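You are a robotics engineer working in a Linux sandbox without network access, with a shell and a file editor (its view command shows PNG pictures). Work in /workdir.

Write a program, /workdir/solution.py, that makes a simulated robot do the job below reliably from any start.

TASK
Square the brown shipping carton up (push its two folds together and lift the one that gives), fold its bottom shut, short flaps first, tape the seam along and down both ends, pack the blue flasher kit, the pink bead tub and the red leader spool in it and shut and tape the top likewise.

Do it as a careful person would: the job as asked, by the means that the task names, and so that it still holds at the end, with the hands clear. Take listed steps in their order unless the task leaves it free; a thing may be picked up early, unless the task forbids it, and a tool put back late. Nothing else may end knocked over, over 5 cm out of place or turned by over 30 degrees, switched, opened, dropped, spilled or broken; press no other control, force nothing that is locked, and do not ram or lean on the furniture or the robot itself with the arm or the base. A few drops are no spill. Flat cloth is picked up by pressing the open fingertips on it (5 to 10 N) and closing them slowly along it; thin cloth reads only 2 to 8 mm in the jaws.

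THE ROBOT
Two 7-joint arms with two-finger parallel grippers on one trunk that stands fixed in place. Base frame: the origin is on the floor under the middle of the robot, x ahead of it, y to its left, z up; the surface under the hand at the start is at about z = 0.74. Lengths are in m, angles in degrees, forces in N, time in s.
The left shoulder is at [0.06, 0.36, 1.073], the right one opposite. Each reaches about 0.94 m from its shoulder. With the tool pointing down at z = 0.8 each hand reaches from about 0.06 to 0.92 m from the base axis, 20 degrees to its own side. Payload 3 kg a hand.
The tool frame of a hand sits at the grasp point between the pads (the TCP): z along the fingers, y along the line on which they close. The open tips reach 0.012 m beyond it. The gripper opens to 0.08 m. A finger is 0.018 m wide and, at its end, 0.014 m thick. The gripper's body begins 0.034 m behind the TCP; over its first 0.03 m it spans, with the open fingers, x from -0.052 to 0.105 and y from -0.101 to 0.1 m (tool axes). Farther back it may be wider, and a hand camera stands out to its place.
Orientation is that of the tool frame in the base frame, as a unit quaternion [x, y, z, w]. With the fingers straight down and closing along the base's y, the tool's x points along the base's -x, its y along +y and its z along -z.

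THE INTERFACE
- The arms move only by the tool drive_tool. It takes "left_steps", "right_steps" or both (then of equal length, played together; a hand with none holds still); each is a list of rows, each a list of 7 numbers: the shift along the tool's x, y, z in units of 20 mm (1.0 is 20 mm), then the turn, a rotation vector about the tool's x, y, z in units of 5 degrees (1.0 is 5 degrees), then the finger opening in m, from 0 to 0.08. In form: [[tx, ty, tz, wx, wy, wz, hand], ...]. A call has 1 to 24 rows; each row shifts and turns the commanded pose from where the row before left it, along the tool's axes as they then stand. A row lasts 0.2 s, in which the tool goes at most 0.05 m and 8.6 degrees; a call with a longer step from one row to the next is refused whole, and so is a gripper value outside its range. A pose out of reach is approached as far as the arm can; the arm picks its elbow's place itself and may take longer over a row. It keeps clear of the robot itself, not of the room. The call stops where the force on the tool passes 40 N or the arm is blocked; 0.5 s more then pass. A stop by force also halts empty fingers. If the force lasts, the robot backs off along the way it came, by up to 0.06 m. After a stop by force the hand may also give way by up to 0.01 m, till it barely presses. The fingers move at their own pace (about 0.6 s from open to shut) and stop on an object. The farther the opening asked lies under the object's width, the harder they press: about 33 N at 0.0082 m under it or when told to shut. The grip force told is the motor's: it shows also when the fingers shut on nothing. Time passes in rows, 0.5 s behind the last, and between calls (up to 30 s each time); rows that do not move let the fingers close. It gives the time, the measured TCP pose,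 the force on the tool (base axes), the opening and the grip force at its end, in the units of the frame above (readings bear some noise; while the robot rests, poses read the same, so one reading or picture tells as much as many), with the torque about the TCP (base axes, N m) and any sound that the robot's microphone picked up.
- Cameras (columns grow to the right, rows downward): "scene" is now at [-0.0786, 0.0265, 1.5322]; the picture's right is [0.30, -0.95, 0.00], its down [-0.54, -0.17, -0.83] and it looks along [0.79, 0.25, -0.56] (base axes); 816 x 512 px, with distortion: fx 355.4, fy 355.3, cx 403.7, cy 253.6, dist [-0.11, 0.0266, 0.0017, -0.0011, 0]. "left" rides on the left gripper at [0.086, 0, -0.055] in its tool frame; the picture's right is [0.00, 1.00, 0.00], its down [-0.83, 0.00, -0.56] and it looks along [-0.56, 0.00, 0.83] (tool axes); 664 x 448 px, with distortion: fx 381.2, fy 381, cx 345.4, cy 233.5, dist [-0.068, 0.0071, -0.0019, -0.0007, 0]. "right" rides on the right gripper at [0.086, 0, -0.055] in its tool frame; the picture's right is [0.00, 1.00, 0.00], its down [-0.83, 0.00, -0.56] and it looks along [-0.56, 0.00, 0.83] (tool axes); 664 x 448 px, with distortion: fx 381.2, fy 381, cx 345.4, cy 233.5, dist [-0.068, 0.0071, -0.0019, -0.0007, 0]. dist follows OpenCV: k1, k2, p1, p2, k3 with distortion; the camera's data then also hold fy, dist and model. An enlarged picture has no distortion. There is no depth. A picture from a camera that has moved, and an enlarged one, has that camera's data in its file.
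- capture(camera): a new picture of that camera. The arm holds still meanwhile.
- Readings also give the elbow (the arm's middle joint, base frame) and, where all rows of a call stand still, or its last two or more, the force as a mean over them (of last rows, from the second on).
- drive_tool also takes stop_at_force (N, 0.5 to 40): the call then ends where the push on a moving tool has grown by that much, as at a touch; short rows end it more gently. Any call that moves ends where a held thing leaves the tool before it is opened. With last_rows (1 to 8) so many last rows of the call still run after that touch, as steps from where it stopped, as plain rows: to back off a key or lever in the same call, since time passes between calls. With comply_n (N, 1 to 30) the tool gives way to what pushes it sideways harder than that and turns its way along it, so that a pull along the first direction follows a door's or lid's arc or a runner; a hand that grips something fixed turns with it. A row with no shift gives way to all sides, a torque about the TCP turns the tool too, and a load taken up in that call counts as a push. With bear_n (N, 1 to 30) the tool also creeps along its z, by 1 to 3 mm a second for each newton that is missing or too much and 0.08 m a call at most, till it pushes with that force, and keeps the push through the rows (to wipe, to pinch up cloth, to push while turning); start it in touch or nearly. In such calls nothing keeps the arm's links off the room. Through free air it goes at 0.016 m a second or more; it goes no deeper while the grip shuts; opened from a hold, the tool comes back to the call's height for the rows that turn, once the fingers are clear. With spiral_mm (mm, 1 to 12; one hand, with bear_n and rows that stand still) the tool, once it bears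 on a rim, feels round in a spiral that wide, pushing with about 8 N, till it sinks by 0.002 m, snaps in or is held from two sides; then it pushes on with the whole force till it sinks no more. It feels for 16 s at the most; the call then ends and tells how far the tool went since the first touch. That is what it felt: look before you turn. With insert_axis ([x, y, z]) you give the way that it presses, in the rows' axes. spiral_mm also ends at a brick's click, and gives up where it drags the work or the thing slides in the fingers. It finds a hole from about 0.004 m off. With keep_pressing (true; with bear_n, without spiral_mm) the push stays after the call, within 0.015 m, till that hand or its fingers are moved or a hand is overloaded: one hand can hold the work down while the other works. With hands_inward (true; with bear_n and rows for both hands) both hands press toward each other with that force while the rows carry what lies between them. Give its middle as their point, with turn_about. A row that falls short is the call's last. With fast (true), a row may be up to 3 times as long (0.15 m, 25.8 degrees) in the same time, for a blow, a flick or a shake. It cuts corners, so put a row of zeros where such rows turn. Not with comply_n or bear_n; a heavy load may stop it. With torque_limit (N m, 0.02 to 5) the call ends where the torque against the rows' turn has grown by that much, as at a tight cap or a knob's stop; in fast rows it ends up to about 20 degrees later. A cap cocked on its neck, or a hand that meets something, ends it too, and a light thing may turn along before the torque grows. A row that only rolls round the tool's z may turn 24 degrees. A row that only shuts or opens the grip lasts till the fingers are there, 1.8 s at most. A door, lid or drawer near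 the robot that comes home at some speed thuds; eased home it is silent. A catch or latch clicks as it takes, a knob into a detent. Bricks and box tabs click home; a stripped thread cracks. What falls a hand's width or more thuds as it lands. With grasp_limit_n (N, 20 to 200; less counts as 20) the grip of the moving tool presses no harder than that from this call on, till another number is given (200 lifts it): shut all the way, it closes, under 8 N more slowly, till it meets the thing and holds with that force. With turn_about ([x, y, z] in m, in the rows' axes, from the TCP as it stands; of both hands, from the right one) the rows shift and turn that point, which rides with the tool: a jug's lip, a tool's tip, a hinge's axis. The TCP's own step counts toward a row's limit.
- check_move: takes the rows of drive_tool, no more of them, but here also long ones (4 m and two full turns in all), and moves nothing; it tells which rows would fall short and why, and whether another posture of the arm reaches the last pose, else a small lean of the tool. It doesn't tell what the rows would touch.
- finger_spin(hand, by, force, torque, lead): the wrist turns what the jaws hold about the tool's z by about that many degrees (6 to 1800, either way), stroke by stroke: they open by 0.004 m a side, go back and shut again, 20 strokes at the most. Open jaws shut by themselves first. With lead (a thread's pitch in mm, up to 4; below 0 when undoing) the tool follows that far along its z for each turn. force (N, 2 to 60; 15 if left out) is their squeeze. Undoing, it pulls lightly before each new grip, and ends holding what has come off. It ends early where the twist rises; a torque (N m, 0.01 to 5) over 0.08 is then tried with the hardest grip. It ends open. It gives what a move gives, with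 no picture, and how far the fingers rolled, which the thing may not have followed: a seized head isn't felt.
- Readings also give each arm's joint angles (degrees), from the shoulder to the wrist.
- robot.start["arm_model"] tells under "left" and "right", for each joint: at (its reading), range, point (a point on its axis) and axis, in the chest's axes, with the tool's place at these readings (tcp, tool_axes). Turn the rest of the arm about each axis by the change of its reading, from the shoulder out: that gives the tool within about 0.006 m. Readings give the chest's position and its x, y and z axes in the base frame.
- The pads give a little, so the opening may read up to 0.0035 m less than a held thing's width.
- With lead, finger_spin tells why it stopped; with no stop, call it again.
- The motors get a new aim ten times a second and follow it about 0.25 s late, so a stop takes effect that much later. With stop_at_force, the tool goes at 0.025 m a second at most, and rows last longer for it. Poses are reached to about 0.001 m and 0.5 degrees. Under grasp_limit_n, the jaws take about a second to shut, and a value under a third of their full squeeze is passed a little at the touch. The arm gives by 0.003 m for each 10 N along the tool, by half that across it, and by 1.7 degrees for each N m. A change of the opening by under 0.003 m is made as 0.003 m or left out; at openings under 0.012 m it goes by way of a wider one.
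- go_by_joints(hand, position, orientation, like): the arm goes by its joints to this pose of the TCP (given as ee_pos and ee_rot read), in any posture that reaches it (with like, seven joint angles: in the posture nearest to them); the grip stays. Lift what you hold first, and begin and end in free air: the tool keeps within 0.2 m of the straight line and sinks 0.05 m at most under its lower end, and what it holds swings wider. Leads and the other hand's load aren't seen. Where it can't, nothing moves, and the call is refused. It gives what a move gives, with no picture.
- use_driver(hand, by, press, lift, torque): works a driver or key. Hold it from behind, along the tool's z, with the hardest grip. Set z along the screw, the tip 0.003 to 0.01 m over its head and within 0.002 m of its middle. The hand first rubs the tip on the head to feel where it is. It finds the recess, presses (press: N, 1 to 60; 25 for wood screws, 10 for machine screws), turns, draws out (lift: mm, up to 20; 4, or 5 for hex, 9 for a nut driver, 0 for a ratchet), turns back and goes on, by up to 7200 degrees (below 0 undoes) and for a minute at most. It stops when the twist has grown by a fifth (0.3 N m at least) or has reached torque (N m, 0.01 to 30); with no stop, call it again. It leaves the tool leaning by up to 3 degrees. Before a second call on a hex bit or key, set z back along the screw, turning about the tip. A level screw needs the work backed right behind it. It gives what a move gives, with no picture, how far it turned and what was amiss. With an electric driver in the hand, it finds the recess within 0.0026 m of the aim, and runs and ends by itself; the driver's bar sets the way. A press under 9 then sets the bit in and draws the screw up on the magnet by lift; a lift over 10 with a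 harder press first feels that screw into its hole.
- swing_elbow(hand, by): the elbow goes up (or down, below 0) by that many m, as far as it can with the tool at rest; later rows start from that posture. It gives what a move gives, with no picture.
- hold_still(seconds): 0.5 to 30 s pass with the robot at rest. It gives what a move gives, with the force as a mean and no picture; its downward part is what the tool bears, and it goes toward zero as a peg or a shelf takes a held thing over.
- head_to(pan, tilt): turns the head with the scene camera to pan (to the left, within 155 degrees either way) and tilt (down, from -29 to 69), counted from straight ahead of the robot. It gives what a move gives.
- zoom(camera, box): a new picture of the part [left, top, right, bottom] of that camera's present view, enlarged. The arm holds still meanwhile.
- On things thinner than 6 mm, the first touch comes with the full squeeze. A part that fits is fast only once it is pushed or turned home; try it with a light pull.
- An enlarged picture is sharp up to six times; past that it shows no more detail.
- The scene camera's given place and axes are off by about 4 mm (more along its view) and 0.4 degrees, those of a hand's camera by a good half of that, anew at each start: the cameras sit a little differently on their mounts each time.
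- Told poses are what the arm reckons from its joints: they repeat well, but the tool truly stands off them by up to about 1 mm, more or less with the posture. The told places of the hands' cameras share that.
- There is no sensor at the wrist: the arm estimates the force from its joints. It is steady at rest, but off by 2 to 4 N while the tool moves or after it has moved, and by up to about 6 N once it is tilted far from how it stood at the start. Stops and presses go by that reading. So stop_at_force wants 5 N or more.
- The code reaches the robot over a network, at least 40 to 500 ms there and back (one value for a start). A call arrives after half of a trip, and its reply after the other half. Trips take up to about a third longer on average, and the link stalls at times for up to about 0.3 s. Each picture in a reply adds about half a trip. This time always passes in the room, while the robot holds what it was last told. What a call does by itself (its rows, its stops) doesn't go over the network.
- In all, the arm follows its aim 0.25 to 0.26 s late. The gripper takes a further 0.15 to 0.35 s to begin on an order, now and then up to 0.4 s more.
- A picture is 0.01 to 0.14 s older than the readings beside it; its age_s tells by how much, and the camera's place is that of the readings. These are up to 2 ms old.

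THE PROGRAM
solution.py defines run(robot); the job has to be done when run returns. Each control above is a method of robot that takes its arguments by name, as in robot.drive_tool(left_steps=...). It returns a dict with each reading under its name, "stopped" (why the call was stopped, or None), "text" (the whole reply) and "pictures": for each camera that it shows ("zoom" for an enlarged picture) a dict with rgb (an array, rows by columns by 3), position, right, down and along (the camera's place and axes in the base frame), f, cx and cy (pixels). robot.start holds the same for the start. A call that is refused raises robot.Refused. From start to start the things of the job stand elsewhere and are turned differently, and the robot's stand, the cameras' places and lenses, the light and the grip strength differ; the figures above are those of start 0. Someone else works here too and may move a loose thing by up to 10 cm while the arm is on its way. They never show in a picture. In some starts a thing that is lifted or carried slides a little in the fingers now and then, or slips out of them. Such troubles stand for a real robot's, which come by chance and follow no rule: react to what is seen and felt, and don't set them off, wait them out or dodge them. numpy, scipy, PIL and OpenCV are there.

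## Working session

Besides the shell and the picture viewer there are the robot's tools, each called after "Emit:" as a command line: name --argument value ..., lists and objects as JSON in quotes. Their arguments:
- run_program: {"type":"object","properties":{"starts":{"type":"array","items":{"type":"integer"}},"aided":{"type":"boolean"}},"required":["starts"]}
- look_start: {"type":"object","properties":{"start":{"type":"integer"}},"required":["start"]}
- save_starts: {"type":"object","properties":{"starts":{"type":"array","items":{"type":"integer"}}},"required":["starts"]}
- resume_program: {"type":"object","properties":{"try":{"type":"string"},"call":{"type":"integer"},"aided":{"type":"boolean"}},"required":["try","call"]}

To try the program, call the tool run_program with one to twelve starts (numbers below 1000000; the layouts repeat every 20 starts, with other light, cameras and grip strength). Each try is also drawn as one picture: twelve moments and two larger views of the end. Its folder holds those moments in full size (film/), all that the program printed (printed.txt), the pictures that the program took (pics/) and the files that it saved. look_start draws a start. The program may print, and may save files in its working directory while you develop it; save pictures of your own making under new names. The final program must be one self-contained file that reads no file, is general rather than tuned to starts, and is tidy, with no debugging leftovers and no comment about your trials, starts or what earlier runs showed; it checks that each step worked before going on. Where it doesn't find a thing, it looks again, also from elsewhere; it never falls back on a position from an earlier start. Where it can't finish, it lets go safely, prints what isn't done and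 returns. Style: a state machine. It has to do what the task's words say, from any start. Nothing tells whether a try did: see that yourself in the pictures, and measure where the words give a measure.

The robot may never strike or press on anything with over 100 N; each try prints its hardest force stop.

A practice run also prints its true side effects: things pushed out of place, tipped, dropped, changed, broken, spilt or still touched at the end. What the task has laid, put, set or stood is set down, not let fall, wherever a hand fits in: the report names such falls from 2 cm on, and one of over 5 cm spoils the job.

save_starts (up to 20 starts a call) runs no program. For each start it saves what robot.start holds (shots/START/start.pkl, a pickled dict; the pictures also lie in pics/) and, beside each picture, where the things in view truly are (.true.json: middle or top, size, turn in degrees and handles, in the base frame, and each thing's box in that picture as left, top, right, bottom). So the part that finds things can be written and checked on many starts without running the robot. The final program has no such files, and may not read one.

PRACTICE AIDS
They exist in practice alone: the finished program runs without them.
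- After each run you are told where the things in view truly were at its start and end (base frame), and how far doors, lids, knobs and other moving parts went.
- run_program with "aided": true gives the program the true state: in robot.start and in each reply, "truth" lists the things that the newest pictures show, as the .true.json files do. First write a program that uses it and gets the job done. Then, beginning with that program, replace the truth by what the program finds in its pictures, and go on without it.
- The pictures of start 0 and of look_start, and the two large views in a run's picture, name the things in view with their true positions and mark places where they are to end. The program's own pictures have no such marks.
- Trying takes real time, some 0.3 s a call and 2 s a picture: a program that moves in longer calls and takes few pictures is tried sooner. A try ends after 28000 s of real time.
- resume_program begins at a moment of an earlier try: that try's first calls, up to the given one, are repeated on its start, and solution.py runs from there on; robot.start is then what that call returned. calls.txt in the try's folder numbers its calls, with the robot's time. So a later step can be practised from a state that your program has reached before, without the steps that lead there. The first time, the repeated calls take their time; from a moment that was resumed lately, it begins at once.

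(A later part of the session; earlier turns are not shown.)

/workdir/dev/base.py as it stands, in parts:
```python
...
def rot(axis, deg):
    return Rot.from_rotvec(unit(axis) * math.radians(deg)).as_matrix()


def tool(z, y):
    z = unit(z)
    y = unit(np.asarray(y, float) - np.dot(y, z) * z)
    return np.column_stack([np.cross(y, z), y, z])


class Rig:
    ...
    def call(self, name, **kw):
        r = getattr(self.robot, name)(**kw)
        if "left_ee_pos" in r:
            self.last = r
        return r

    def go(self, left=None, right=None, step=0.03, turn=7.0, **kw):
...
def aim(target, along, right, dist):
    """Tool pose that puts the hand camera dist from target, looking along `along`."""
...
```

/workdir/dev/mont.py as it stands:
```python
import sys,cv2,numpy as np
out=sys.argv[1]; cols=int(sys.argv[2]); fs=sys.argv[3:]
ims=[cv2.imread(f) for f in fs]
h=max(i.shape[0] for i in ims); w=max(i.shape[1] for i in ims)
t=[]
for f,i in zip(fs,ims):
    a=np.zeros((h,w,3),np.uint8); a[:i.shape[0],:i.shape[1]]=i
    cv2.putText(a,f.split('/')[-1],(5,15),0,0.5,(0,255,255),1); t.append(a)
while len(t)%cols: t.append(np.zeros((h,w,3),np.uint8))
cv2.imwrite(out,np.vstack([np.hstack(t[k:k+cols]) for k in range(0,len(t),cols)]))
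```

```bash
cd /workdir; cat runs/003_start0/printed.txt | head -20; cd runs/003_start0/pics; ls;  python3 /workdir/dev/mont.py /workdir/pics/m.jpg 2 *zoom.png
```

```text
{'name': 'brown shipping carton', 'centre': [0.587, -0.047, 0.742], 'size': [0.22, 0.101, 0.004], 'yaw': -85.0, 'tilt': 0, 'foot_top_z': [0.74, 0.743]}
{'name': 'blue flasher kit', 'centre': [0.748, 0.19, 0.755], 'size': [0.12, 0.05, 0.03], 'yaw': 27.0, 'tilt': 0, 'foot_top_z': [0.74, 0.77]}
{'name': 'brown shipping carton inside', 'top': [0.543, -0.051, 0.818], 'size': [0.208, 0.138], 'yaw': -85.0}
{'name': 'pink bead tub', 'centre': [0.622, 0.13, 0.757], 'size': [0.052, 0.052, 0.034], 'yaw': -90.0, 'tilt': 0, 'foot_top_z': [0.74, 0.774]}
{'name': 'red leader spool', 'centre': [0.499, 0.186, 0.756], 'size': [0.056, 0.056, 0.032], 'yaw': -101.0, 'tilt': 0, 'foot_top_z': [0.74, 0.772]}
{'name': 'red tape gun', 'centre': [0.625, -0.404, 0.769], 'size': [0.307, 0.125, 0.058], 'yaw': 8.0, 'tilt': 0, 'foot_top_z': [0.74, 0.798], 'handles': [[0.534, -0.434, 0.769]]}
{'name': 'brown shipping carton right wall', 'centre': [0.603, -0.232, 0.744], 'moves': 'turns', 'axis': [-1.0, -0.09, 0.0], 'pivot': [0.597, -0.157, 0.743], 'now': 2.0, 'shut_open': [90.0, 0.0]}
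{'name': 'brown shipping carton right top flap', 'centre': [0.688, -0.224, 0.744], 'handles': [[0.718, -0.222, 0.744]], 'moves': 'turns', 'axis': [0.09, -1.0, 0.03], 'pivot': [0.65, -0.227, 0.744], 'now': -0.0, 'shut_open': [90.0, 0.0]}
{'name': 'brown shipping carton right bottom flap', 'centre': [0.519, -0.239, 0.744], 'handles': [[0.487, -0.217, 0.744]], 'moves': 'turns', 'axis': [-0.09, 1.0, -0.03], 'pivot': [0.557, -0.235, 0.744], 'now': -0.0, 'shut_open': [90.0, 0.0]}
{'name': 'orange club t-shirt', 'centre': [0.839, -0.636, 0.779], 'corners': [[0.742, -0.674, 0.758], [0.913, -0.712, 0.753], [0.939, -0.595, 0.746], [0.787, -0.548, 0.754]], 'top_z': 0.86, 'own_corners': [[0.743, -0.651, 0.746], [0.832, -0.669, 0.746], [0.912, -0.699, 0.745], [0.803, -0.554, 0.745]], 'lies_open': 0.21, 'neck': [0.938, -0.599, 0.755]}
{'name': 'brown shipping carton back wall', 'centre': [0.6, -0.196, 0.751], 'moves': 'turns', 'axis': [-1.0, -0.09, 0.0], 'pivot': [0.61, -0.306, 0.749], 'now': 178.0, 'shut_open': [90.0, 0.0]}
{'name': 'brown shipping carton back top flap', 'centre': [0.689, -0.189, 0.751], 'handles': [[0.718, -0.186, 0.751]], 'moves': 'turns', 'axis': [-0.09, 1.0, 0.0], 'pivot': [0.651, -0.192, 0.751], 'now': 0.0, 'shut_open': [90.0, 0.0]}
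{'name': 'brown shipping carton back bottom flap', 'centre': [0.512, -0.204, 0.751], 'handles': [[0.485, -0.242, 0.751]], 'moves': 'turns', 'axis': [0.09, -1.0, 0.0], 'pivot': [0.55, -0.201, 0.751], 'now': 0.0, 'shut_open': [90.0, 0.0]}
{'name': 'shirt basket', 'centre': [0.84, -0.64, 0.772], 'size': [0.205, 0.225, 0.065], 'yaw': -90.0, 'tilt': 0, 'foot_top_z': [0.74, 0.805]}
Traceback (most recent call last):
  File "solution.py", line 104, in run
000_left.json
000_left.png
000_right.json
000_right.png
000_scene.json
000_scene.png
005_zoom.json
005_zoom.png
007_zoom.json
007_zoom.png
010_zoom.json
010_zoom.png
012_zoom.json
012_zoom.png
016_zoom.json
016_zoom.png
```

View /workdir/pics/m.jpg

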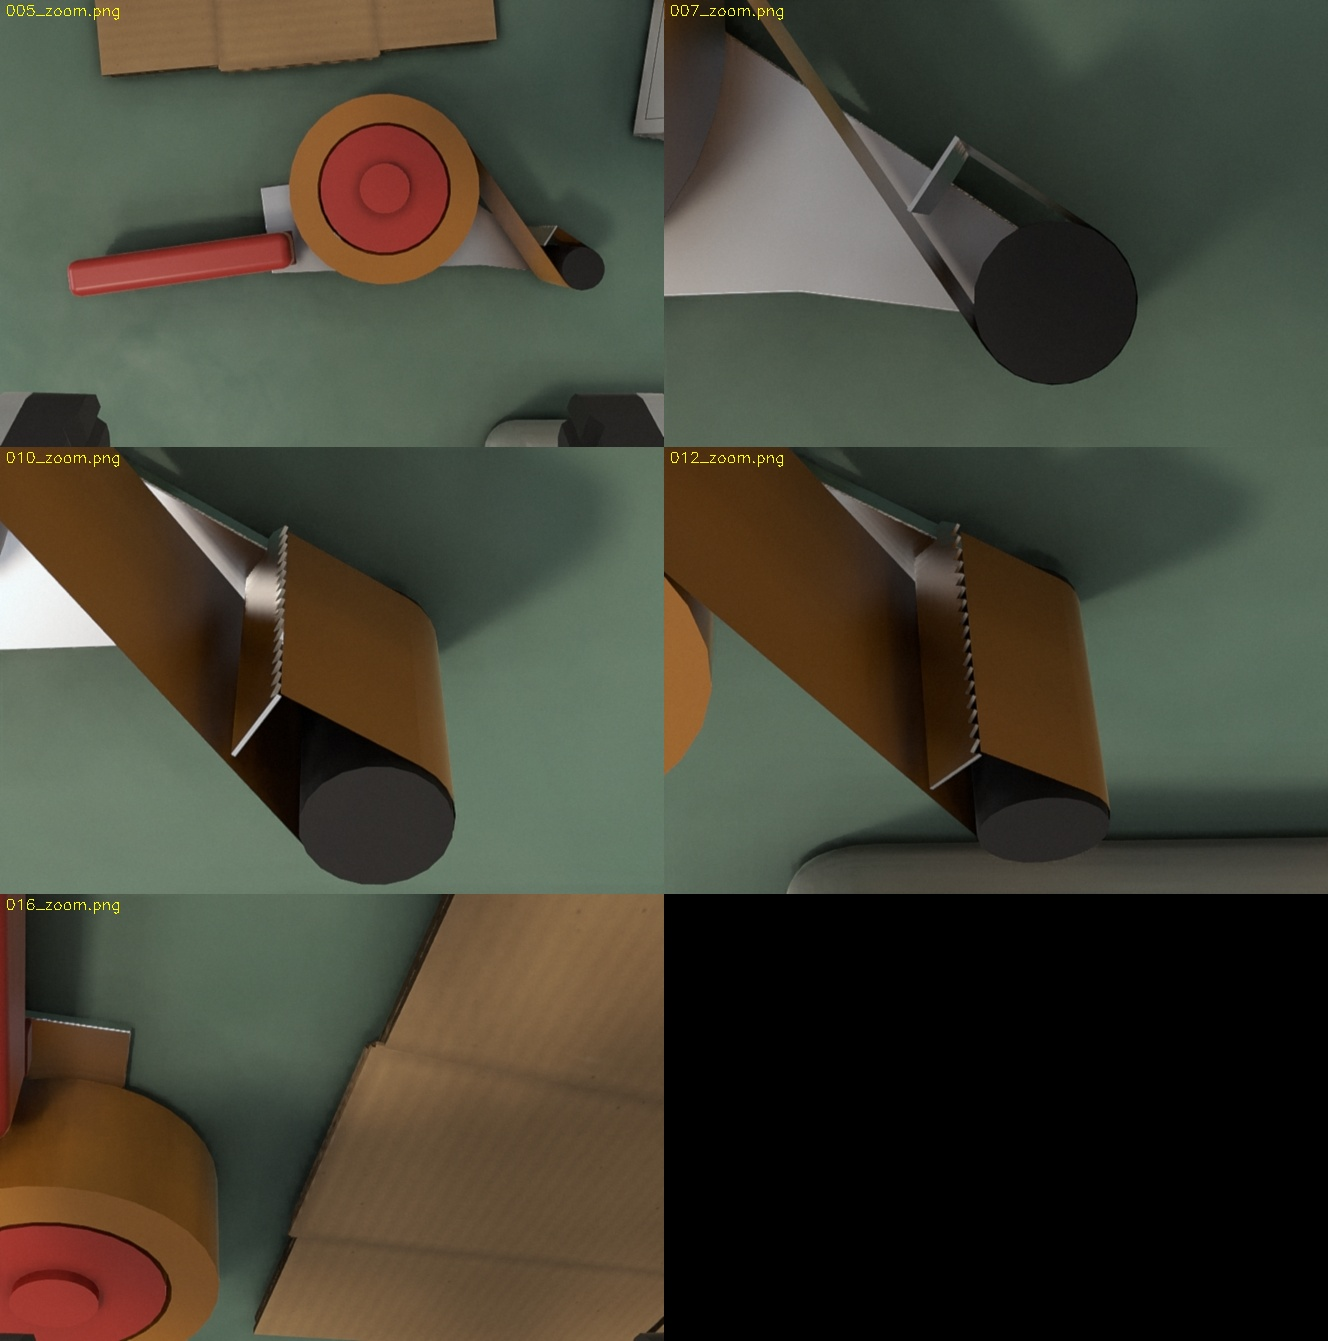

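```bash
cd /workdir; cat > dev/meas.py <<'E'
import json, numpy as np, cv2
def cam(f):
    c=json.load(open(f)); 
    for k in ('position','right','down','along'): c[k]=np.array(c[k])
    return c
def ray(c,u,v):
    if 'dist' in c:
        K=np.array([[c['f'],0,c['cx']],[0,c['fy'],c['cy']],[0,0,1]])
        x,y=cv2.undistortPoints(np.array([[[u,v]]],float),K,np.array(c['dist']))[0,0]
    else: x,y=(u-c['cx'])/c['f'],(v-c['cy'])/c['f']
    return c['along']+x*c['right']+y*c['down']
def bp(c,u,v,z):
    d=ray(c,u,v); return c['position']+d*(z-c['position'][2])/d[2]
def tri(*obs):
    A=np.zeros((3,3));b=np.zeros(3)
    for c,u,v in obs:
        d=ray(c,u,v);d/=np.linalg.norm(d);M=np.eye(3)-np.outer(d,d);A+=M;b+=M@c['position']
    return np.linalg.solve(A,b)
E
python3 - <<'E'
import sys; sys.path.insert(0,'/workdir/dev')
from meas import *
np.set_printoptions(precision=4,suppress=True)
d='/workdir/runs/003_start0/pics/'
a,b,c,e=[cam(d+n+'_zoom.json') for n in ('005','007','010','012')]
print(a)
rc=tri((b,1056-664,303),(c,377,825-448),(e,1043-664,830-448));print('roller top',rc)
bt=tri((b,955-664,138),(c,279,695-448),(e,979-664,756-448));print('blade tip top',bt)
bb=tri((b,911-664,210),(c,233,754-448),(e,931-664,788-448));print('blade root top',bb)
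bl=tri((c,287,527-448),(e,958-664,524-448));print('blade tip low',bl)
print('roller r',bp(b,1137-664,303,rc[2])-bp(b,1056-664,303,rc[2]))
yaw=np.radians(8);R=np.array([[np.cos(yaw),np.sin(yaw),0],[-np.sin(yaw),np.cos(yaw),0],[0,0,1]])
o=np.array([0.625,-0.404,0.769])
L=lambda p:R@(p-o)
print('roller',L(rc),'blade',L(bt),L(bb),'handle',L(np.array([0.534,-0.434,0.769])))
for n,(u,v,z) in dict(roller=(583,268,rc[2]),hub=(385,189,0.797),rollR=(479,189,0.794),rollL=(290,189,.794),rolltop=(385,94,.794),rollb=(385,284,.794),hubR=(447,189,0.794),h1=(68,264,.78),h2=(73,296,.78),h3=(290,232,.78),h4=(294,264,.78),p1=(261,188,.742),p2=(272,273,.742),p3=(525,269,.742)).items():
    print(n,L(bp(a,u,v,z)))
f=cam('/workdir/runs/002_start0/pics/017_right.json');g=cam('/workdir/runs/002_start0/pics/014_right.json');h=cam('/workdir/runs/002_start0/pics/009_right.json')
print('hub',L(tri((a,385,189),(f,436,1086-896),(g,936-664,674-448),(h,1047-664,391))))
print('handle end',L(tri((a,72,279),(f,70,1104-896),(h,917-664,28))))
print('handle front',L(tri((a,288,249),(f,308,1115-896),(h,983-664,302),(g,1040-664,578-448))))
E
```

```text
{'position': array([ 0.6286, -0.4111,  1.1294]), 'right': array([ 1.    , -0.0053,  0.0048]), 'down': array([-0.0053, -1.    , -0.0031]), 'along': array([ 0.0048,  0.003 , -1.    ]), 'f': 589.6, 'cx': 332.1, 'cy': 223.2, 'age_s': 0.074}
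roller top [ 0.7714 -0.4366  0.7957]
blade tip top [ 0.7567 -0.4121  0.7949]
blade root top [ 0.7498 -0.4229  0.7948]
blade tip low [ 0.757  -0.4128  0.7436]
roller r [0.012 0.    0.   ]
roller [ 0.1405 -0.0526  0.0267] blade [ 0.1292 -0.0264  0.0259] [ 0.1209 -0.0361  0.0258] handle [-0.0943 -0.017   0.    ]
roller [ 0.1414 -0.0524  0.0267]
hub [0.0366 0.008  0.028 ]
rollR [0.0899 0.0004 0.025 ]
rollL [-0.0166  0.0159  0.025 ]
rolltop [0.0448 0.0617 0.025 ]
rollb [ 0.0291 -0.0453  0.025 ]
hubR [0.0719 0.0031 0.025 ]
h1 [-0.1536 -0.008   0.011 ]
h2 [-0.1534 -0.0272  0.011 ]
h3 [-0.021  -0.0083  0.011 ]
h4 [-0.0214 -0.0274  0.011 ]
p1 [-0.0383  0.023  -0.027 ]
p2 [-0.0392 -0.0333 -0.027 ]
p3 [ 0.1258 -0.0548 -0.027 ]
hub [0.0362 0.0088 0.028 ]
handle end [-0.1525 -0.0164  0.0127]
handle front [-0.0248 -0.0176  0.0137]
```

```bash
cd /workdir; cat > dev/e1.py <<'E'

def run(robot):
    g = Rig(robot)
    D = tool(-Z, Y)
    r = g.go(left=([0.5, 0.25, 1.05], D), right=([0.5, -0.25, 1.05], D))
    r = g.call('head_to', pan=0, tilt=42)
    g.go(right=aim([0.5,0.25,1.12], Y, -X, 0.55)); r=g.call('zoom',camera='right',box=[150,100,540,366])
    print(g.last['text'])
    g.go(left=(None, rot(Z,90)@D));r=g.call('zoom',camera='right',box=[150,100,540,366])
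    print(g.last['text'])
    g.go(left=(None, rot(Z,-45)@D,0.0));r=g.call('zoom',camera='right',box=[150,100,540,366])
    print(g.last['text'])
    g.go(left=(None, rot(Z,-90)@D,0.0));r=g.call('zoom',camera='right',box=[280,250,410,340])
    print(g.last['text'])
    g.go(left=(None, D,0.0));r=g.call('zoom',camera='right',box=[280,250,410,340])
    print(g.last['text'])
    print(robot.check_move(left_steps=[[0,0,-30,0,0,0,0.08]]))
E
cat dev/base.py dev/e1.py > solution.py
```

```text
(no output)
```

Emit:
run_program --starts '[0]'

```text
start 0: the program ran to its end; ended at 25 s after 13 calls; force stops 0; side effects: none; picture: runs/004_start0/film.png
truly, at the start (base frame, m): brown shipping carton middle [0.587, -0.047, 0.742], turned -85.0 degrees; blue flasher kit middle [0.748, 0.19, 0.755], turned 27.0 degrees; brown shipping carton inside top [0.543, -0.051, 0.818], turned -85.0 degrees; pink bead tub middle [0.622, 0.13, 0.757], turned -90.0 degrees; red leader spool middle [0.499, 0.186, 0.756], turned -101.0 degrees; brown shipping carton back wall middle [0.6, -0.196, 0.751], turned to 178.0 degrees (shut 90.0, open 0.0); brown shipping carton back bottom flap middle [0.512, -0.204, 0.751], turned to 0.0 degrees (shut 90.0, open 0.0); brown shipping carton back top flap middle [0.689, -0.189, 0.751], turned to 0.0 degrees (shut 90.0, open 0.0); brown shipping carton front bottom flap middle [0.499, -0.055, 0.742], turned to 0.0 degrees (shut 90.0, open 0.0); brown shipping carton left wall middle [0.584, -0.012, 0.748], turned to 2.0 degrees (shut 90.0, open 0.0); brown shipping carton left bottom flap middle [0.5, -0.019, 0.748], turned to 0.0 degrees (shut 90.0, open 0.0); brown shipping carton front top flap middle [0.676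, -0.039, 0.742], turned to 0.0 degrees (shut 90.0, open 0.0); brown shipping carton left top flap middle [0.669, -0.005, 0.748], turned to 0.0 degrees (shut 90.0, open 0.0); red tape gun middle [0.625, -0.404, 0.769], turned 8.0 degrees; carton leaflet middle [0.955, -0.16, 0.873], turned -99.0 degrees
truly, at the end (base frame, m): brown shipping carton middle [0.587, -0.047, 0.742], turned -85.0 degrees; blue flasher kit middle [0.748, 0.19, 0.755], turned 27.0 degrees; brown shipping carton inside top [0.543, -0.051, 0.818], turned -85.0 degrees; pink bead tub middle [0.622, 0.13, 0.757], turned -90.0 degrees; red leader spool middle [0.499, 0.186, 0.756], turned -101.0 degrees; brown shipping carton left bottom flap middle [0.5, -0.019, 0.748], turned to 0.0 degrees (shut 90.0, open 0.0); brown shipping carton left wall middle [0.584, -0.012, 0.748], turned to 2.0 degrees (shut 90.0, open 0.0); brown shipping carton back bottom flap middle [0.512, -0.204, 0.751], turned to 0.0 degrees (shut 90.0, open 0.0); brown shipping carton back wall middle [0.6, -0.196, 0.751], turned to 178.0 degrees (shut 90.0, open 0.0); brown shipping carton left top flap middle [0.669, -0.005, 0.748], turned to 0.0 degrees (shut 90.0, open 0.0); brown shipping carton front bottom flap middle [0.499, -0.055, 0.742], turned to 0.0 degrees (shut 90.0, open 0.0)
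truly, parts that move: brown shipping carton back wall turns from 90 (shut) to 0 (open) degrees: 178 at the start, 178 to 178 on the way, 178 at the end; brown shipping carton back bottom flap turns from 90 (shut) to 0 (open) degrees: 0 at the start, 0 to 0 on the way, 0 at the end; brown shipping carton back top flap turns from 90 (shut) to 0 (open) degrees: 0 at the start, 0 to 0 on the way, 0 at the end; brown shipping carton front bottom flap turns from 90 (shut) to 0 (open) degrees: 0 at the start, 0 to 0 on the way, 0 at the end; brown shipping carton left wall turns from 90 (shut) to 0 (open) degrees: 2 at the start, 2 to 2 on the way, 2 at the end; brown shipping carton left bottom flap turns from 90 (shut) to 0 (open) degrees: 0 at the start, 0 to 0 on the way, 0 at the end; brown shipping carton front top flap turns from 90 (shut) to 0 (open) degrees: 0 at the start, 0 to 0 on the way, 0 at the end; brown shipping carton left top flap turns from 90 (shut) to 0 (open) degrees: 0 at the start, 0 to 0 on the way, 0 at the end
.3, 138.0, 0.4, 56.7, -31.8]
left_elbow: [0.06, 0.3581, 1.4001]
right_ee_pos: [0.5003, -0.2068, 1.1603]
right_ee_rot: [-0.623, 0.628, 0.329, 0.331]
right_force: [-0.1, 0.3, 0.9]
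right_torque: [-0.17, 0.19, 0.05]
right_gripper_width: 0.08
right_grip_force: 0.1
right_joint angles: [47.4, -26.4, -40.7, 136.8, 44.2, 61.7, -102.3]
right_elbow: [0.0421, -0.4589, 1.3839]
left joints allow a turn about the tool's z of: [180.0, -160.0]
chest position: [-0.0, -0.0, 1.0731]
chest axes: [[1.0, 0.0, 0.0], [0.0, 1.0, 0.0], [0.0, 0.0, 1.0]]
head pan, tilt: [0.0, 41.9]
t: 19.7
left_ee_pos: [0.5006, 0.25, 1.0496]
left_ee_rot: [0.705, 0.71, 0.001, 0.001]
left_force: [0.7, -0.2, -0.7]
left_torque: [0.22, 0.16, 0.0]
left_gripper_width: 0.0
left_grip_force: 25.7
left_joint angles: [17.5, -14.6, -3.3, 138.1, -1.0, 56.4, -74.8]
left_elbow: [0.061, 0.365, 1.4001]
right_ee_pos: [0.5002, -0.2068, 1.1603]
right_ee_rot: [-0.623, 0.628, 0.328, 0.331]
right_force: [0.0, 1.5, 0.2]
right_torque: [-0.19, 0.2, 0.08]
right_gripper_width: 0.08
right_grip_force: 0.1
right_joint angles: [47.4, -26.4, -40.7, 136.8, 44.2, 61.7, -102.3]
right_elbow: [0.0421, -0.4589, 1.3839]
left joints allow a turn about the tool's z of: [140.0, -200.0]
chest position: [-0.0001, -0.0, 1.0731]
chest axes: [[1.0, 0.0, 0.0001], [0.0, 1.0, 0.0], [-0.0001, 0.0, 1.0]]
head pan, tilt: [0.0, 41.9]
t: 23.8
left_ee_pos: [0.5006, 0.2503, 1.0499]
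left_ee_rot: [-0.001, 1.0, -0.003, 0.002]
left_force: [-0.4, 1.6, -1.0]
left_torque: [-0.14, 0.17, -0.02]
left_gripper_width: 0.0
left_grip_force: 25.7
left_joint angles: [7.4, -14.8, 6.2, 138.2, 2.3, 56.3, 12.3]
left_elbow: [0.0569, 0.351, 1.3989]
right_ee_pos: [0.5003, -0.2067, 1.1603]
right_ee_rot: [-0.623, 0.628, 0.329, 0.331]
right_force: [-0.1, 1.2, 0.1]
right_torque: [-0.17, 0.19, 0.09]
right_gripper_width: 0.08
right_grip_force: 0.1
right_joint angles: [47.4, -26.4, -40.7, 136.8, 44.2, 61.7, -102.3]
right_elbow: [0.042, -0.4579, 1.384]
left joints allow a turn about the tool's z of: [230.0, -110.0]
chest position: [-0.0, 0.0001, 1.0731]
chest axes: [[1.0, 0.0, 0.0], [0.0, 1.0, -0.0001], [0.0, 0.0001, 1.0]]
head pan, tilt: [0.0, 41.9]
{'stopped': None, 'text': 'left hand would fall short: row 1 (row 1: the arm is stretched; short by 0.164 m and 0.0 degrees; no clear posture reaches the last pose from here)', 'left hand would fall short': 'row 1 (row 1: the arm is stretched; short by 0.164 m and 0.0 degrees; no clear posture reaches the last pose from here)', 'pictures': {}}
```

```bash
cd /workdir; cd runs/004_start0/pics; ls;  python3 /workdir/dev/mont.py /workdir/pics/m.jpg 2 *zoom.png; cat *zoom.json
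```

```text
000_left.json
000_left.png
000_right.json
000_right.png
000_scene.json
000_scene.png
005_zoom.json
005_zoom.png
007_zoom.json
007_zoom.png
010_zoom.json
010_zoom.png
012_zoom.json
012_zoom.png
015_zoom.json
015_zoom.png
{"position": [0.4988, -0.3005, 1.1207], "right": [-1.0, 0.0083, -0.0013], "down": [-0.0013, 0.0024, 1.0], "along": [0.0083, 1.0, -0.0024], "f": 622.7, "cx": 332.1, "cy": 223.4, "age_s": 0.099}{"position": [0.4987, -0.3006, 1.1207], "right": [-1.0, 0.0087, -0.0012], "down": [-0.0012, 0.0026, 1.0], "along": [0.0087, 1.0, -0.0026], "f": 622.7, "cx": 332.1, "cy": 223.4, "age_s": 0.084}{"position": [0.4987, -0.3006, 1.1207], "right": [-1.0, 0.0088, -0.0013], "down": [-0.0012, 0.0026, 1.0], "along": [0.0088, 1.0, -0.0026], "f": 622.7, "cx": 332.1, "cy": 223.4, "age_s": 0.075}{"position": [0.4987, -0.3007, 1.1207], "right": [-1.0, 0.009, -0.0013], "down": [-0.0012, 0.0026, 1.0], "along": [0.009, 1.0, -0.0026], "f": 1872.6, "cx": 333.5, "cy": -81.4, "age_s": 0.072}{"position": [0.4987, -0.3006, 1.1207], "right": [-1.0, 0.0088, -0.0012], "down": [-0.0012, 0.0026, 1.0], "along": [0.0088, 1.0, -0.0026], "f": 1872.6, "cx": 333.5, "cy": -81.4, "age_s": 0.09}
```

View /workdir/pics/m.jpg

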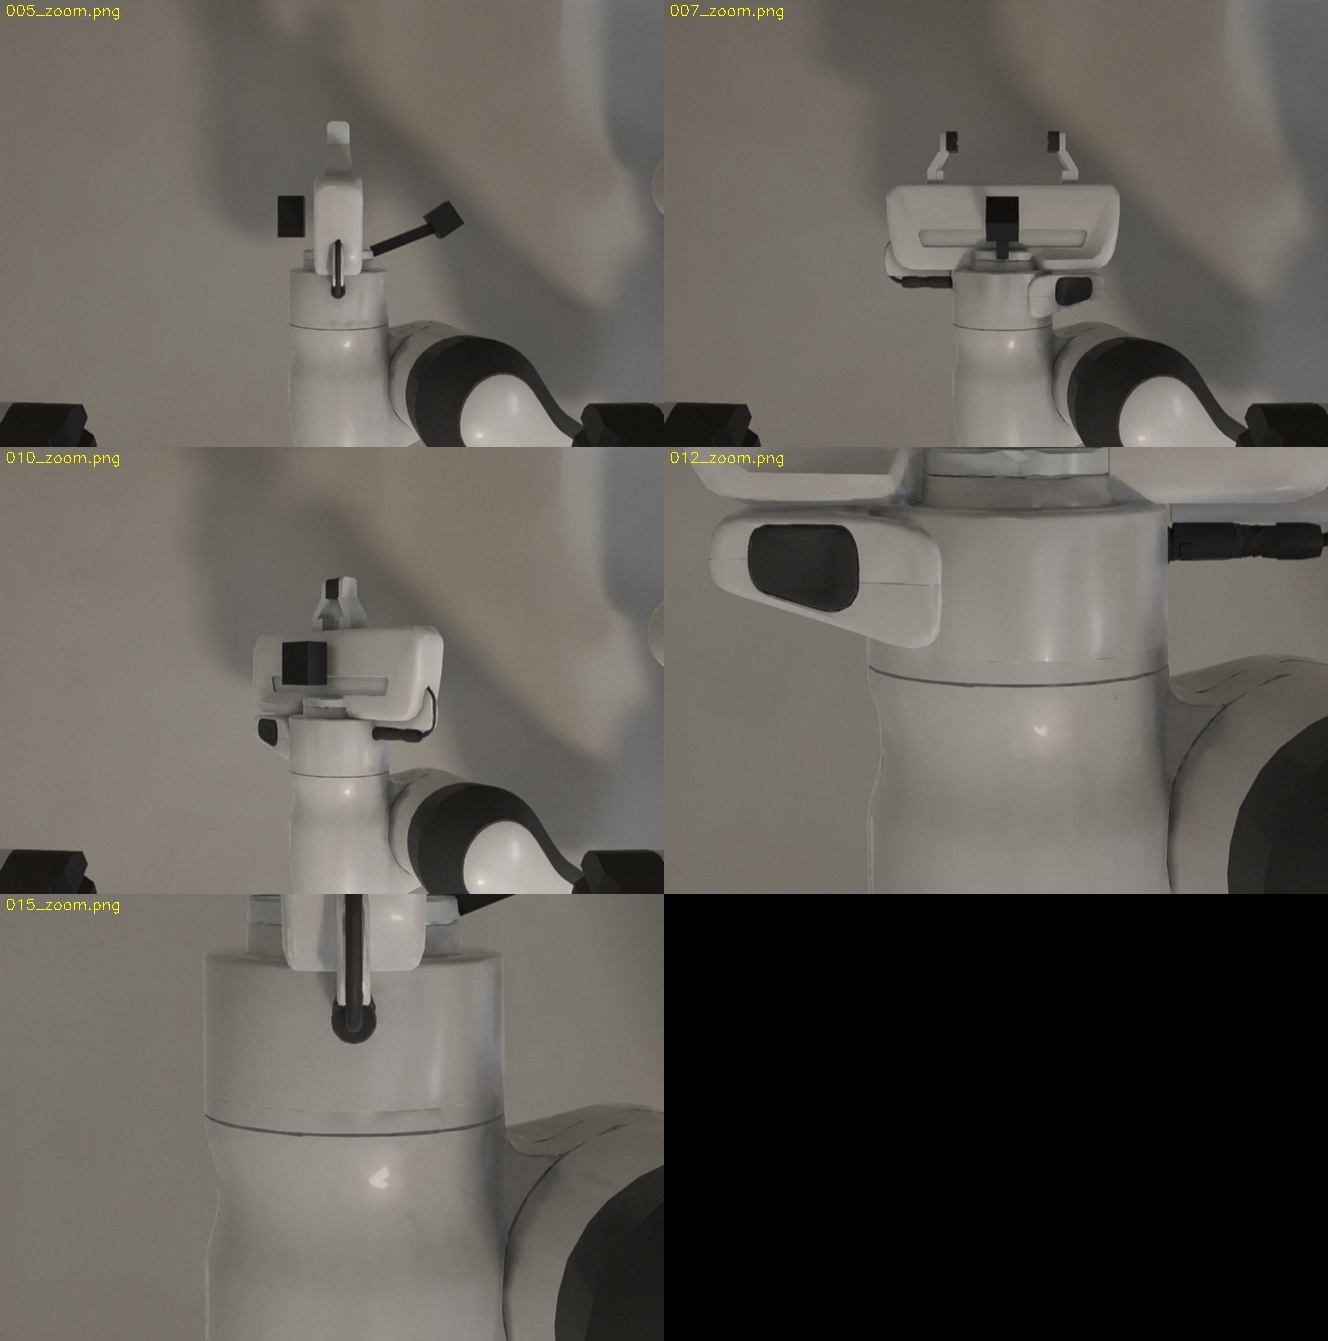

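```bash
cd /workdir; cat > dev/base.py <<'E'
import math
import numpy as np
import cv2
from scipy.spatial.transform import Rotation as Rot, Slerp

X, Y, Z = np.eye(3)
np.set_printoptions(precision=4, suppress=True, linewidth=200)
TABLE = 0.74


def unit(v):
    v = np.asarray(v, float)
    return v / np.linalg.norm(v)


def rot(axis, deg):
    return Rot.from_rotvec(unit(axis) * math.radians(deg)).as_matrix()


def tool(z, y):
    z = unit(z)
    y = unit(np.asarray(y, float) - np.dot(y, z) * z)
    return np.column_stack([np.cross(y, z), y, z])


def toolx(z, x):
    z = unit(z)
    return tool(z, np.cross(z, x))


def sin(d):
    return math.sin(math.radians(d))


def cos(d):
    return math.cos(math.radians(d))


class Rig:
    def __init__(self, robot):
        self.robot = robot
        self.last = robot.start
        if "left_ee_pos" not in self.last:
            self.last = robot.hold_still(seconds=0.5)
        self.n = 0
        self.truth = robot.start.get("truth", [])
        self.width = {}
        for h in ("left", "right"):
            self.width[h] = float(self.last[h + "_gripper_width"])
            if self.last[h + "_grip_force"] > 5:
                self.width[h] = 0.0

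    def pose(self, h):
        return np.array(self.last[h + "_ee_pos"], float), Rot.from_quat(self.last[h + "_ee_rot"]).as_matrix()

    def force(self, h):
        return np.array(self.last[h + "_force"], float)

    def call(self, name, **kw):
        r = getattr(self.robot, name)(**kw)
        self.n += 1
        if "left_ee_pos" in r:
            self.last = r
        if r.get("truth"):
            self.truth = r["truth"]
        return r

    def go(self, left=None, right=None, step=0.03, turn=7.0, **kw):
        """left/right: a waypoint (p, R[, w]) or a list of them."""
        goals = {h: (g if isinstance(g, list) else [g]) for h, g in (("left", left), ("right", right)) if g is not None}
        m = max(len(g) for g in goals.values())
        cur = {h: self.pose(h) for h in goals}
        rows = {h: [] for h in goals}
        for k in range(m):
            n = 1
            st = {}
            for h, gl in goals.items():
                g = gl[min(k, len(gl) - 1)]
                p0, R0 = cur[h]
                p1 = p0 if g[0] is None else np.asarray(g[0], float)
                R1 = R0 if g[1] is None else g[1]
                w = self.width[h] if len(g) < 3 else g[2]
                rv = Rot.from_matrix(R0.T @ R1).as_rotvec()
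                n = max(n, math.ceil(np.linalg.norm(p1 - p0) / step), math.ceil(np.degrees(np.linalg.norm(rv)) / turn))
                st[h] = (p0, R0, p1, rv, w)
                self.width[h] = w
                cur[h] = (p1, R1)
            for h, (p0, R0, p1, rv, w) in st.items():
                for i in range(n):
                    R = R0 @ Rot.from_rotvec(rv * i / n).as_matrix()
                    rows[h].append([*(R.T @ (p1 - p0) / n / 0.02), *(np.degrees(rv) / n / 5), w])
        n = len(next(iter(rows.values())))
        for k in range(0, n, 24):
            r = self.call("drive_tool", **{h + "_steps": [[float(a) for a in q] for q in v[k:k + 24]] for h, v in rows.items()}, **kw)
            if r["stopped"]:
                print("  stopped:", r["stopped"])
                break
        else:
            for h, (p, R) in cur.items():
                q, S = self.pose(h)
                e, a = np.linalg.norm(p - q), np.degrees(Rot.from_matrix(R.T @ S).magnitude())
                if e > 0.004 or a > 2.5:
                    print("  off:", h, q - p, round(a, 1), self.last[h + "_joint angles"])
        return r

    def rel(self, h, d, **kw):
        return self.go(**{h: (self.pose(h)[0] + d, None)}, **kw)

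    def show(self, tag, pic=False):
        if pic:
            r = self.call("capture", camera="scene")
        s = []
        for t in sorted(self.truth, key=lambda t: t["name"]):
            if "now" in t:
                s.append("".join(w[0] for w in t["name"].split()[3:]) + "=%.0f" % t["now"])
            elif t["name"] == "brown shipping carton":
                s.append("C%s y%.0f t%.0f" % (t["centre"], t["yaw"], t["tilt"]))
        print(f"[{self.n}] {tag}: FL {self.force('left')} FR {self.force('right')} |", " ".join(s))

    def thing(self, name):
        for t in self.truth:
            if t["name"] == name:
                return t


CAM_P = np.array([0.086, 0, -0.055])
CAM_A = np.array([-0.5633, 0, 0.8263])


def aim(target, along, right, dist):
    """Tool pose that puts the hand camera dist from target, looking along `along`."""
    a = unit(along)
    r = unit(np.asarray(right, float) - np.dot(right, a) * a)
    C = np.column_stack([r, np.cross(a, r), a])
    Ct = np.column_stack([Y, np.cross(CAM_A, Y), CAM_A])
    R = C @ Ct.T
    return np.asarray(target) - a * dist - R @ CAM_P, R


def save(name, r, cam):
    cv2.imwrite(name + ".png", r["pictures"][cam]["rgb"][:, :, ::-1])

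E
cat > dev/e1.py <<'E'

def run(robot):
    g = Rig(robot)
    c = g.thing('brown shipping carton')
    O = np.array([*c['centre'][:2], TABLE]); u = -rot(Z, c['yaw'])@X; w = np.cross(u, Z)
    g.call('head_to', pan=-6, tilt=48)
    RL = toolx(-Z*cos(20) - u*sin(20), u)
    RR = toolx(-Z, -u)
    tipL = np.array([-0.009,0,0.012])
    def L(a, z): return (O + a*u + z*Z - RL@tipL, RL, 0.0)
    def R(a, z): return (O + a*u + z*Z - RR@tipL, RR, 0.0)
    g.go(left=L(0.122,0.15), right=R(-0.272,0.15))
    g.show('above', True)
    g.go(left=L(0.122,0.03), right=R(-0.272,0.03))
    g.rel('left', -0.04*Z, stop_at_force=5); print(g.pose('left')[0]+RL@tipL)
    g.show('touchL')
    g.rel('right', -0.04*Z, stop_at_force=5); print(g.pose('right')[0]+RR@tipL)
    g.show('touchR', True)
    g.rel('right', 0.002*Z); g.rel('left', 0.001*Z)
    g.rel('right', 0.04*u, stop_at_force=8)
    g.show('pushed', True)
    p0 = g.pose('right')[0]; print(p0, (p0+RR@tipL-O)@u, (g.pose('left')[0]+RL@tipL-O)@u)
    def arc(a): return (p0 + 0.15*(cos(2)-cos(a))*u + 0.15*(sin(a)-sin(2))*Z + 0.001*u, RR)
    a0=2
    for a in (10,20,30,45,60,70):
        g.go(right=[arc(b) for b in np.linspace(a0,a,5)[1:]]); a0=a
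        g.show(f'arc{a}', a in (20,70))
    g.rel('right', -0.05*u)
    g.show('released')
    g.call('hold_still', seconds=10)
    g.show('later', True)
E
cat dev/base.py dev/e1.py > solution.py
```

```text
(no output)
```

Emit:
run_program --starts '[0]' --aided true

```text
start 0: the program ran to its end; ended at 42 s after 22 calls; force stops 1, the hardest at 40 N; side effects: order box left is still touched; picture: runs/005_start0/film.png
truly, at the start (base frame, m): brown shipping carton middle [0.587, -0.047, 0.742], turned -85.0 degrees; blue flasher kit middle [0.748, 0.19, 0.755], turned 27.0 degrees; brown shipping carton inside top [0.543, -0.051, 0.818], turned -85.0 degrees; pink bead tub middle [0.622, 0.13, 0.757], turned -90.0 degrees; red leader spool middle [0.499, 0.186, 0.756], turned -101.0 degrees; brown shipping carton back wall middle [0.6, -0.196, 0.751], turned to 178.0 degrees (shut 90.0, open 0.0); brown shipping carton back bottom flap middle [0.512, -0.204, 0.751], turned to 0.0 degrees (shut 90.0, open 0.0); brown shipping carton back top flap middle [0.689, -0.189, 0.751], turned to 0.0 degrees (shut 90.0, open 0.0); brown shipping carton front bottom flap middle [0.499, -0.055, 0.742], turned to 0.0 degrees (shut 90.0, open 0.0); brown shipping carton left wall middle [0.584, -0.012, 0.748], turned to 2.0 degrees (shut 90.0, open 0.0); brown shipping carton left bottom flap middle [0.5, -0.019, 0.748], turned to 0.0 degrees (shut 90.0, open 0.0); brown shipping carton front top flap middle [0.676, -0.039, 0.742], turned to 0.0 degrees (shut 90.0, open 0.0); brown shipping carton left top flap middle [0.669, -0.005, 0.748], turned to 0.0 degrees (shut 90.0, open 0.0); red tape gun middle [0.625, -0.404, 0.769], turned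 8.0 degrees; carton leaflet middle [0.955, -0.16, 0.873], turned -99.0 degrees
truly, at the end (base frame, m): brown shipping carton middle [0.587, -0.03, 0.742], turned -85.0 degrees; blue flasher kit middle [0.748, 0.19, 0.755], turned 27.0 degrees; brown shipping carton inside top [0.542, -0.034, 0.818], turned -85.0 degrees; pink bead tub middle [0.622, 0.13, 0.757], turned -90.0 degrees; red leader spool middle [0.499, 0.186, 0.756], turned -101.0 degrees; brown shipping carton left wall middle [0.584, 0.005, 0.748], turned to 2.0 degrees (shut 90.0, open 0.0); brown shipping carton left bottom flap middle [0.499, -0.002, 0.748], turned to 0.0 degrees (shut 90.0, open 0.0); brown shipping carton left top flap middle [0.668, 0.012, 0.748], turned to 0.0 degrees (shut 90.0, open 0.0); brown shipping carton front bottom flap middle [0.498, -0.038, 0.742], turned to 0.0 degrees (shut 90.0, open 0.0); brown shipping carton front top flap middle [0.675, -0.022, 0.742], turned to 0.0 degrees (shut 90.0, open 0.0); brown shipping carton right wall middle [0.603, -0.215, 0.744], turned to 2.0 degrees (shut 90.0, open 0.0); brown shipping carton back wall middle [0.6, -0.179, 0.751], turned to 178.0 degrees (shut 90.0, open 0.0); brown shipping carton right bottom flap middle [0.518, -0.222, 0.744], turned to -0.0 degrees (shut 90.0, open 0.0); brown shipping carton right top flap middle [0.687, -0.207, 0.744], turned to -0.0 degrees (shut 90.0, open 0.0); brown shipping carton back bottom flap middle [0.511, -0.187, 0.751], turned to 0.0 degrees (shut 90.0, open 0.0); brown shipping carton back top flap middle [0.688, -0.172, 0.751], turned to 0.0 degrees (shut 90.0, open 0.0)
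truly, parts that move: brown shipping carton back wall turns from 90 (shut) to 0 (open) degrees: 178 at the start, 178 to 178 on the way, 178 at the end; brown shipping carton back bottom flap turns from 90 (shut) to 0 (open) degrees: 0 at the start, 0 to 0 on the way, 0 at the end; brown shipping carton back top flap turns from 90 (shut) to 0 (open) degrees: 0 at the start, 0 to 0 on the way, 0 at the end; brown shipping carton front bottom flap turns from 90 (shut) to 0 (open) degrees: 0 at the start, 0 to 0 on the way, 0 at the end; brown shipping carton left wall turns from 90 (shut) to 0 (open) degrees: 2 at the start, 2 to 2 on the way, 2 at the end; brown shipping carton left bottom flap turns from 90 (shut) to 0 (open) degrees: 0 at the start, 0 to 0 on the way, 0 at the end; brown shipping carton front top flap turns from 90 (shut) to 0 (open) degrees: 0 at the start, 0 to 0 on the way, 0 at the end; brown shipping carton left top flap turns from 90 (shut) to 0 (open) degrees: 0 at the start, 0 to 0 on the way, 0 at the end
[3] above: FL [0.5 2.4 0.2] FR [-0.9 -0.2 -0.7] | C[0.587, -0.047, 0.742] y-85 t0 bbf=0 btf=0 bw=178 fbf=0 ftf=0 lbf=0 ltf=0 lw=2
  stopped: stopped in row 2 (left hand): the force on the tool passed its limit at 40 N (the readings are from after the stop); the commanded pose is now the measured one
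[0.5765 0.0747 0.7467]
[5] touchL: FL [0.4 0.1 0.2] FR [-0.9  0.8 -0.1] | C[0.587, -0.047, 0.742] y-85 t0 bbf=0 btf=0 bw=178 fbf=0 ftf=0 lbf=0 ltf=0 lw=2
  stopped: stopped in row 2 (right hand): the force on the tool changed by as much as was asked; the commanded pose now lies on the row's line, as far along as the tool got
[ 0.61   -0.3186  0.7459]
[7] touchR: FL [0.4 0.9 0.3] FR [-0.5  0.9 -0.6] | C[0.587, -0.047, 0.742] y-85 t0 bbf=0 btf=0 bw=178 fbf=0 ftf=0 lbf=0 ltf=0 lw=2
  stopped: stopped in row 2 (right hand): the force on the tool changed by as much as was asked; the commanded pose now lies on the row's line, as far along as the tool got
[11] pushed: FL [0.3 2.  1.5] FR [-1.1 -0.9 -1.7] | C[0.587, -0.03, 0.742] y-85 t0 bbf=0 btf=0 bw=178 fbf=0 ftf=0 lbf=0 ltf=0 lw=2
[ 0.6085 -0.2988  0.761 ] -0.2437156734485762 0.12248504422639198
[12] arc10: FL [0.9 1.7 1.1] FR [-1.5  0.  -0.3] | C[0.587, -0.03, 0.742] y-85 t0 bbf=0 btf=0 bw=178 fbf=0 ftf=0 lbf=0 ltf=0 lw=2
[14] arc20: FL [0.9 2.  1. ] FR [ 0.  -0.8 -0.1] | C[0.587, -0.03, 0.742] y-85 t0 bbf=0 btf=0 bw=178 fbf=0 ftf=0 lbf=0 ltf=0 lw=2
[15] arc30: FL [0.8 2.  1.3] FR [-0.1 -0.2  0. ] | C[0.587, -0.03, 0.742] y-85 t0 bbf=0 btf=0 bw=178 fbf=0 ftf=0 lbf=0 ltf=0 lw=2
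[16] arc45: FL [0.9 2.  0.8] FR [-1.6  1.1 -1.5] | C[0.587, -0.03, 0.742] y-85 t0 bbf=0 btf=0 bw=178 fbf=0 ftf=0 lbf=0 ltf=0 lw=2
[17] arc60: FL [1.  1.7 1.2] FR [-0.5 -1.2 -1. ] | C[0.587, -0.03, 0.742] y-85 t0 bbf=0 btf=0 bw=178 fbf=0 ftf=0 lbf=0 ltf=0 lw=2
[19] arc70: FL [0.7 1.8 1.3] FR [0.  0.7 0.4] | C[0.587, -0.03, 0.742] y-85 t0 bbf=0 btf=0 bw=178 fbf=0 ftf=0 lbf=0 ltf=0 lw=2
[20] released: FL [0.8 3.1 1.2] FR [-2.7 -0.3 -1.6] | C[0.587, -0.03, 0.742] y-85 t0 bbf=0 btf=0 bw=178 fbf=0 ftf=0 lbf=0 ltf=0 lw=2
[22] later: FL [0.7 2.2 1.2] FR [-2.8 -1.2 -2.1] | C[0.587, -0.03, 0.742] y-85 t0 bbf=0 btf=0 bw=178 fbf=0 ftf=0 lbf=0 ltf=0 lw=2
```

View /workdir/runs/005_start0/film.png

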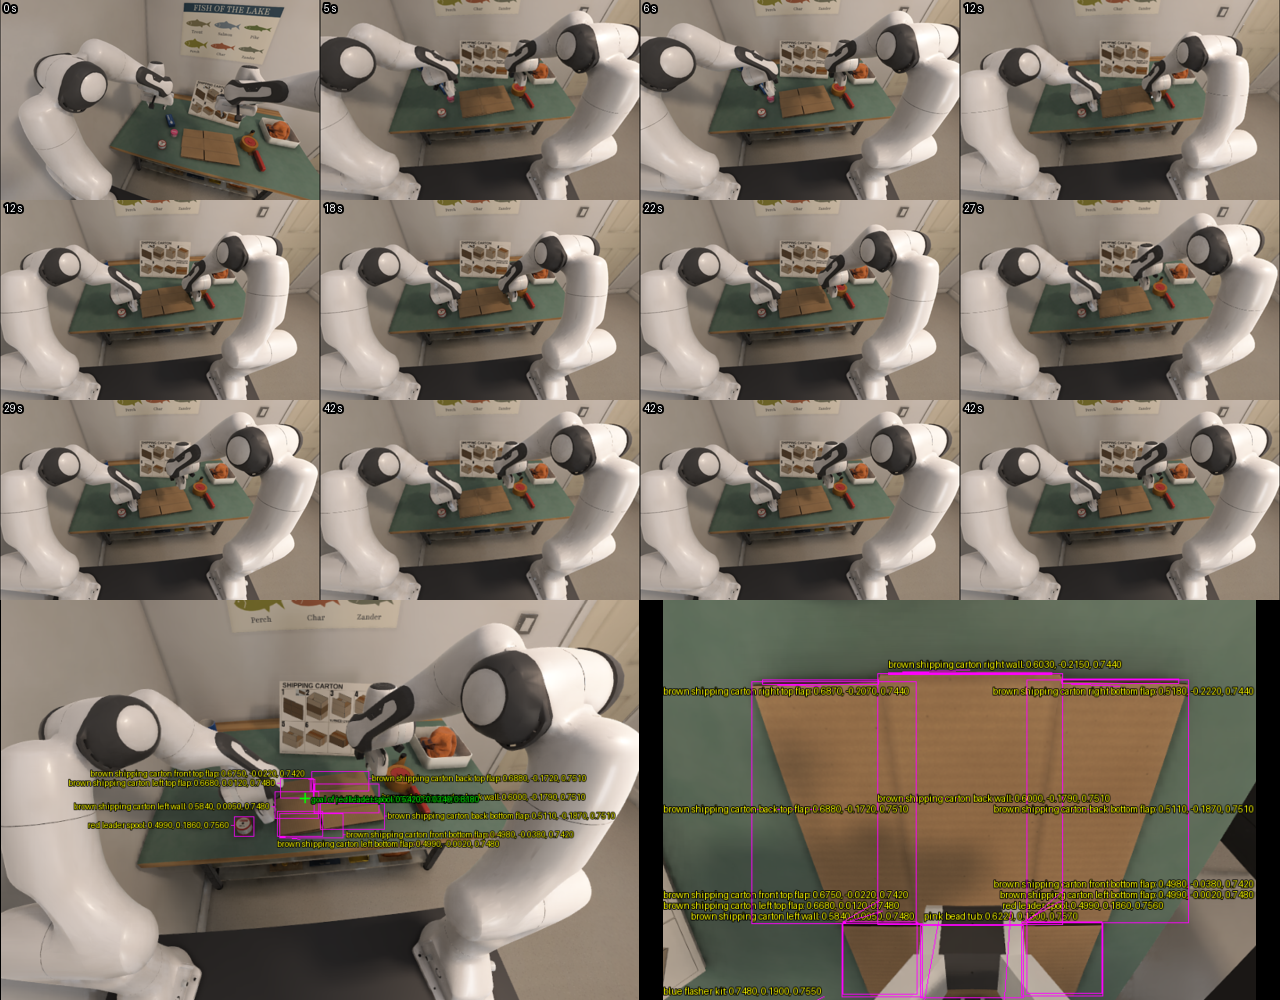

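```bash
cd /workdir; python3 - <<'E'
s=open('dev/base.py').read()
s=s.replace("""                self.width[h] = 0.0

""","""                self.width[h] = 0.0
        self.cmd = {h: self.pose(h) for h in ("left", "right")}

""")
s=s.replace("cur = {h: self.pose(h) for h in goals}","cur = {h: self.cmd[h] for h in goals}")
s=s.replace("""                print("  stopped:", r["stopped"])
                break
        else:
""","""                print("  stopped:", r["stopped"])
                for h in goals:
                    self.cmd[h] = self.pose(h)
                break
        else:
            self.cmd.update(cur)
""")
s=s.replace("(self.pose(h)[0] + d, None)","(self.cmd[h][0] + d, None)")
open('dev/base.py','w').write(s)
E
cat > dev/e1.py <<'E'

def run(robot):
    g = Rig(robot)
    c = g.thing('brown shipping carton')
    O = np.array([*c['centre'][:2], TABLE]); u = -rot(Z, c['yaw'])@X; w = np.cross(u, Z)
    g.call('head_to', pan=-6, tilt=48)
    RL = toolx(-Z*cos(15) - u*sin(15), u)
    RR = toolx(-Z, -u)
    tipL = np.array([-0.009,0,0.012])
    def L(a, z): return (O + a*u + z*Z - RL@tipL, RL, 0.0)
    def R(a, z): return (O + a*u + z*Z - RR@tipL, RR, 0.0)
    def st(tag, pic=False):
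        g.show(tag,pic)
        print('     L', np.array([u,w,Z])@(g.pose('left')[0]+RL@tipL-O), 'R', np.array([u,w,Z])@(g.pose('right')[0]+RR@tipL-O))
    g.go(left=L(0.119,0.15), right=R(-0.272,0.15))
    st('above', True)
    g.go(left=L(0.119,0.01), right=R(-0.272,0.01))
    for z in (0.005,0.003,0.002,0.001,0,-0.001,-0.002,-0.003):
        g.go(left=L(0.119,z), right=R(-0.272,z)); st(f'z{z}')
    g.go(left=L(0.119,0.002), right=R(-0.272,0.002))
    for a in (-0.26,-0.258,-0.256,-0.254,-0.252,-0.251,-0.250):
        g.go(right=R(a,0.002), step=0.003); st(f'a{a}')
        if g.force('right')@u < -8: break
    p0 = g.cmd['right'][0]
    def arc(a): return (p0 + 0.15*(cos(2)-cos(a))*u + 0.15*(sin(a)-sin(2))*Z, RR)
    a0=2
    for a in (5,10,20,30,45,60,70):
        g.go(right=[arc(b) for b in np.linspace(a0,a,5)[1:]]); a0=a
        st(f'arc{a}', a in (20,70))
    g.rel('right', -0.05*u)
    g.show('released')
    g.call('hold_still', seconds=10)
    g.show('later', True)
E
cat dev/base.py dev/e1.py > solution.py
```

```text
(no output)
```

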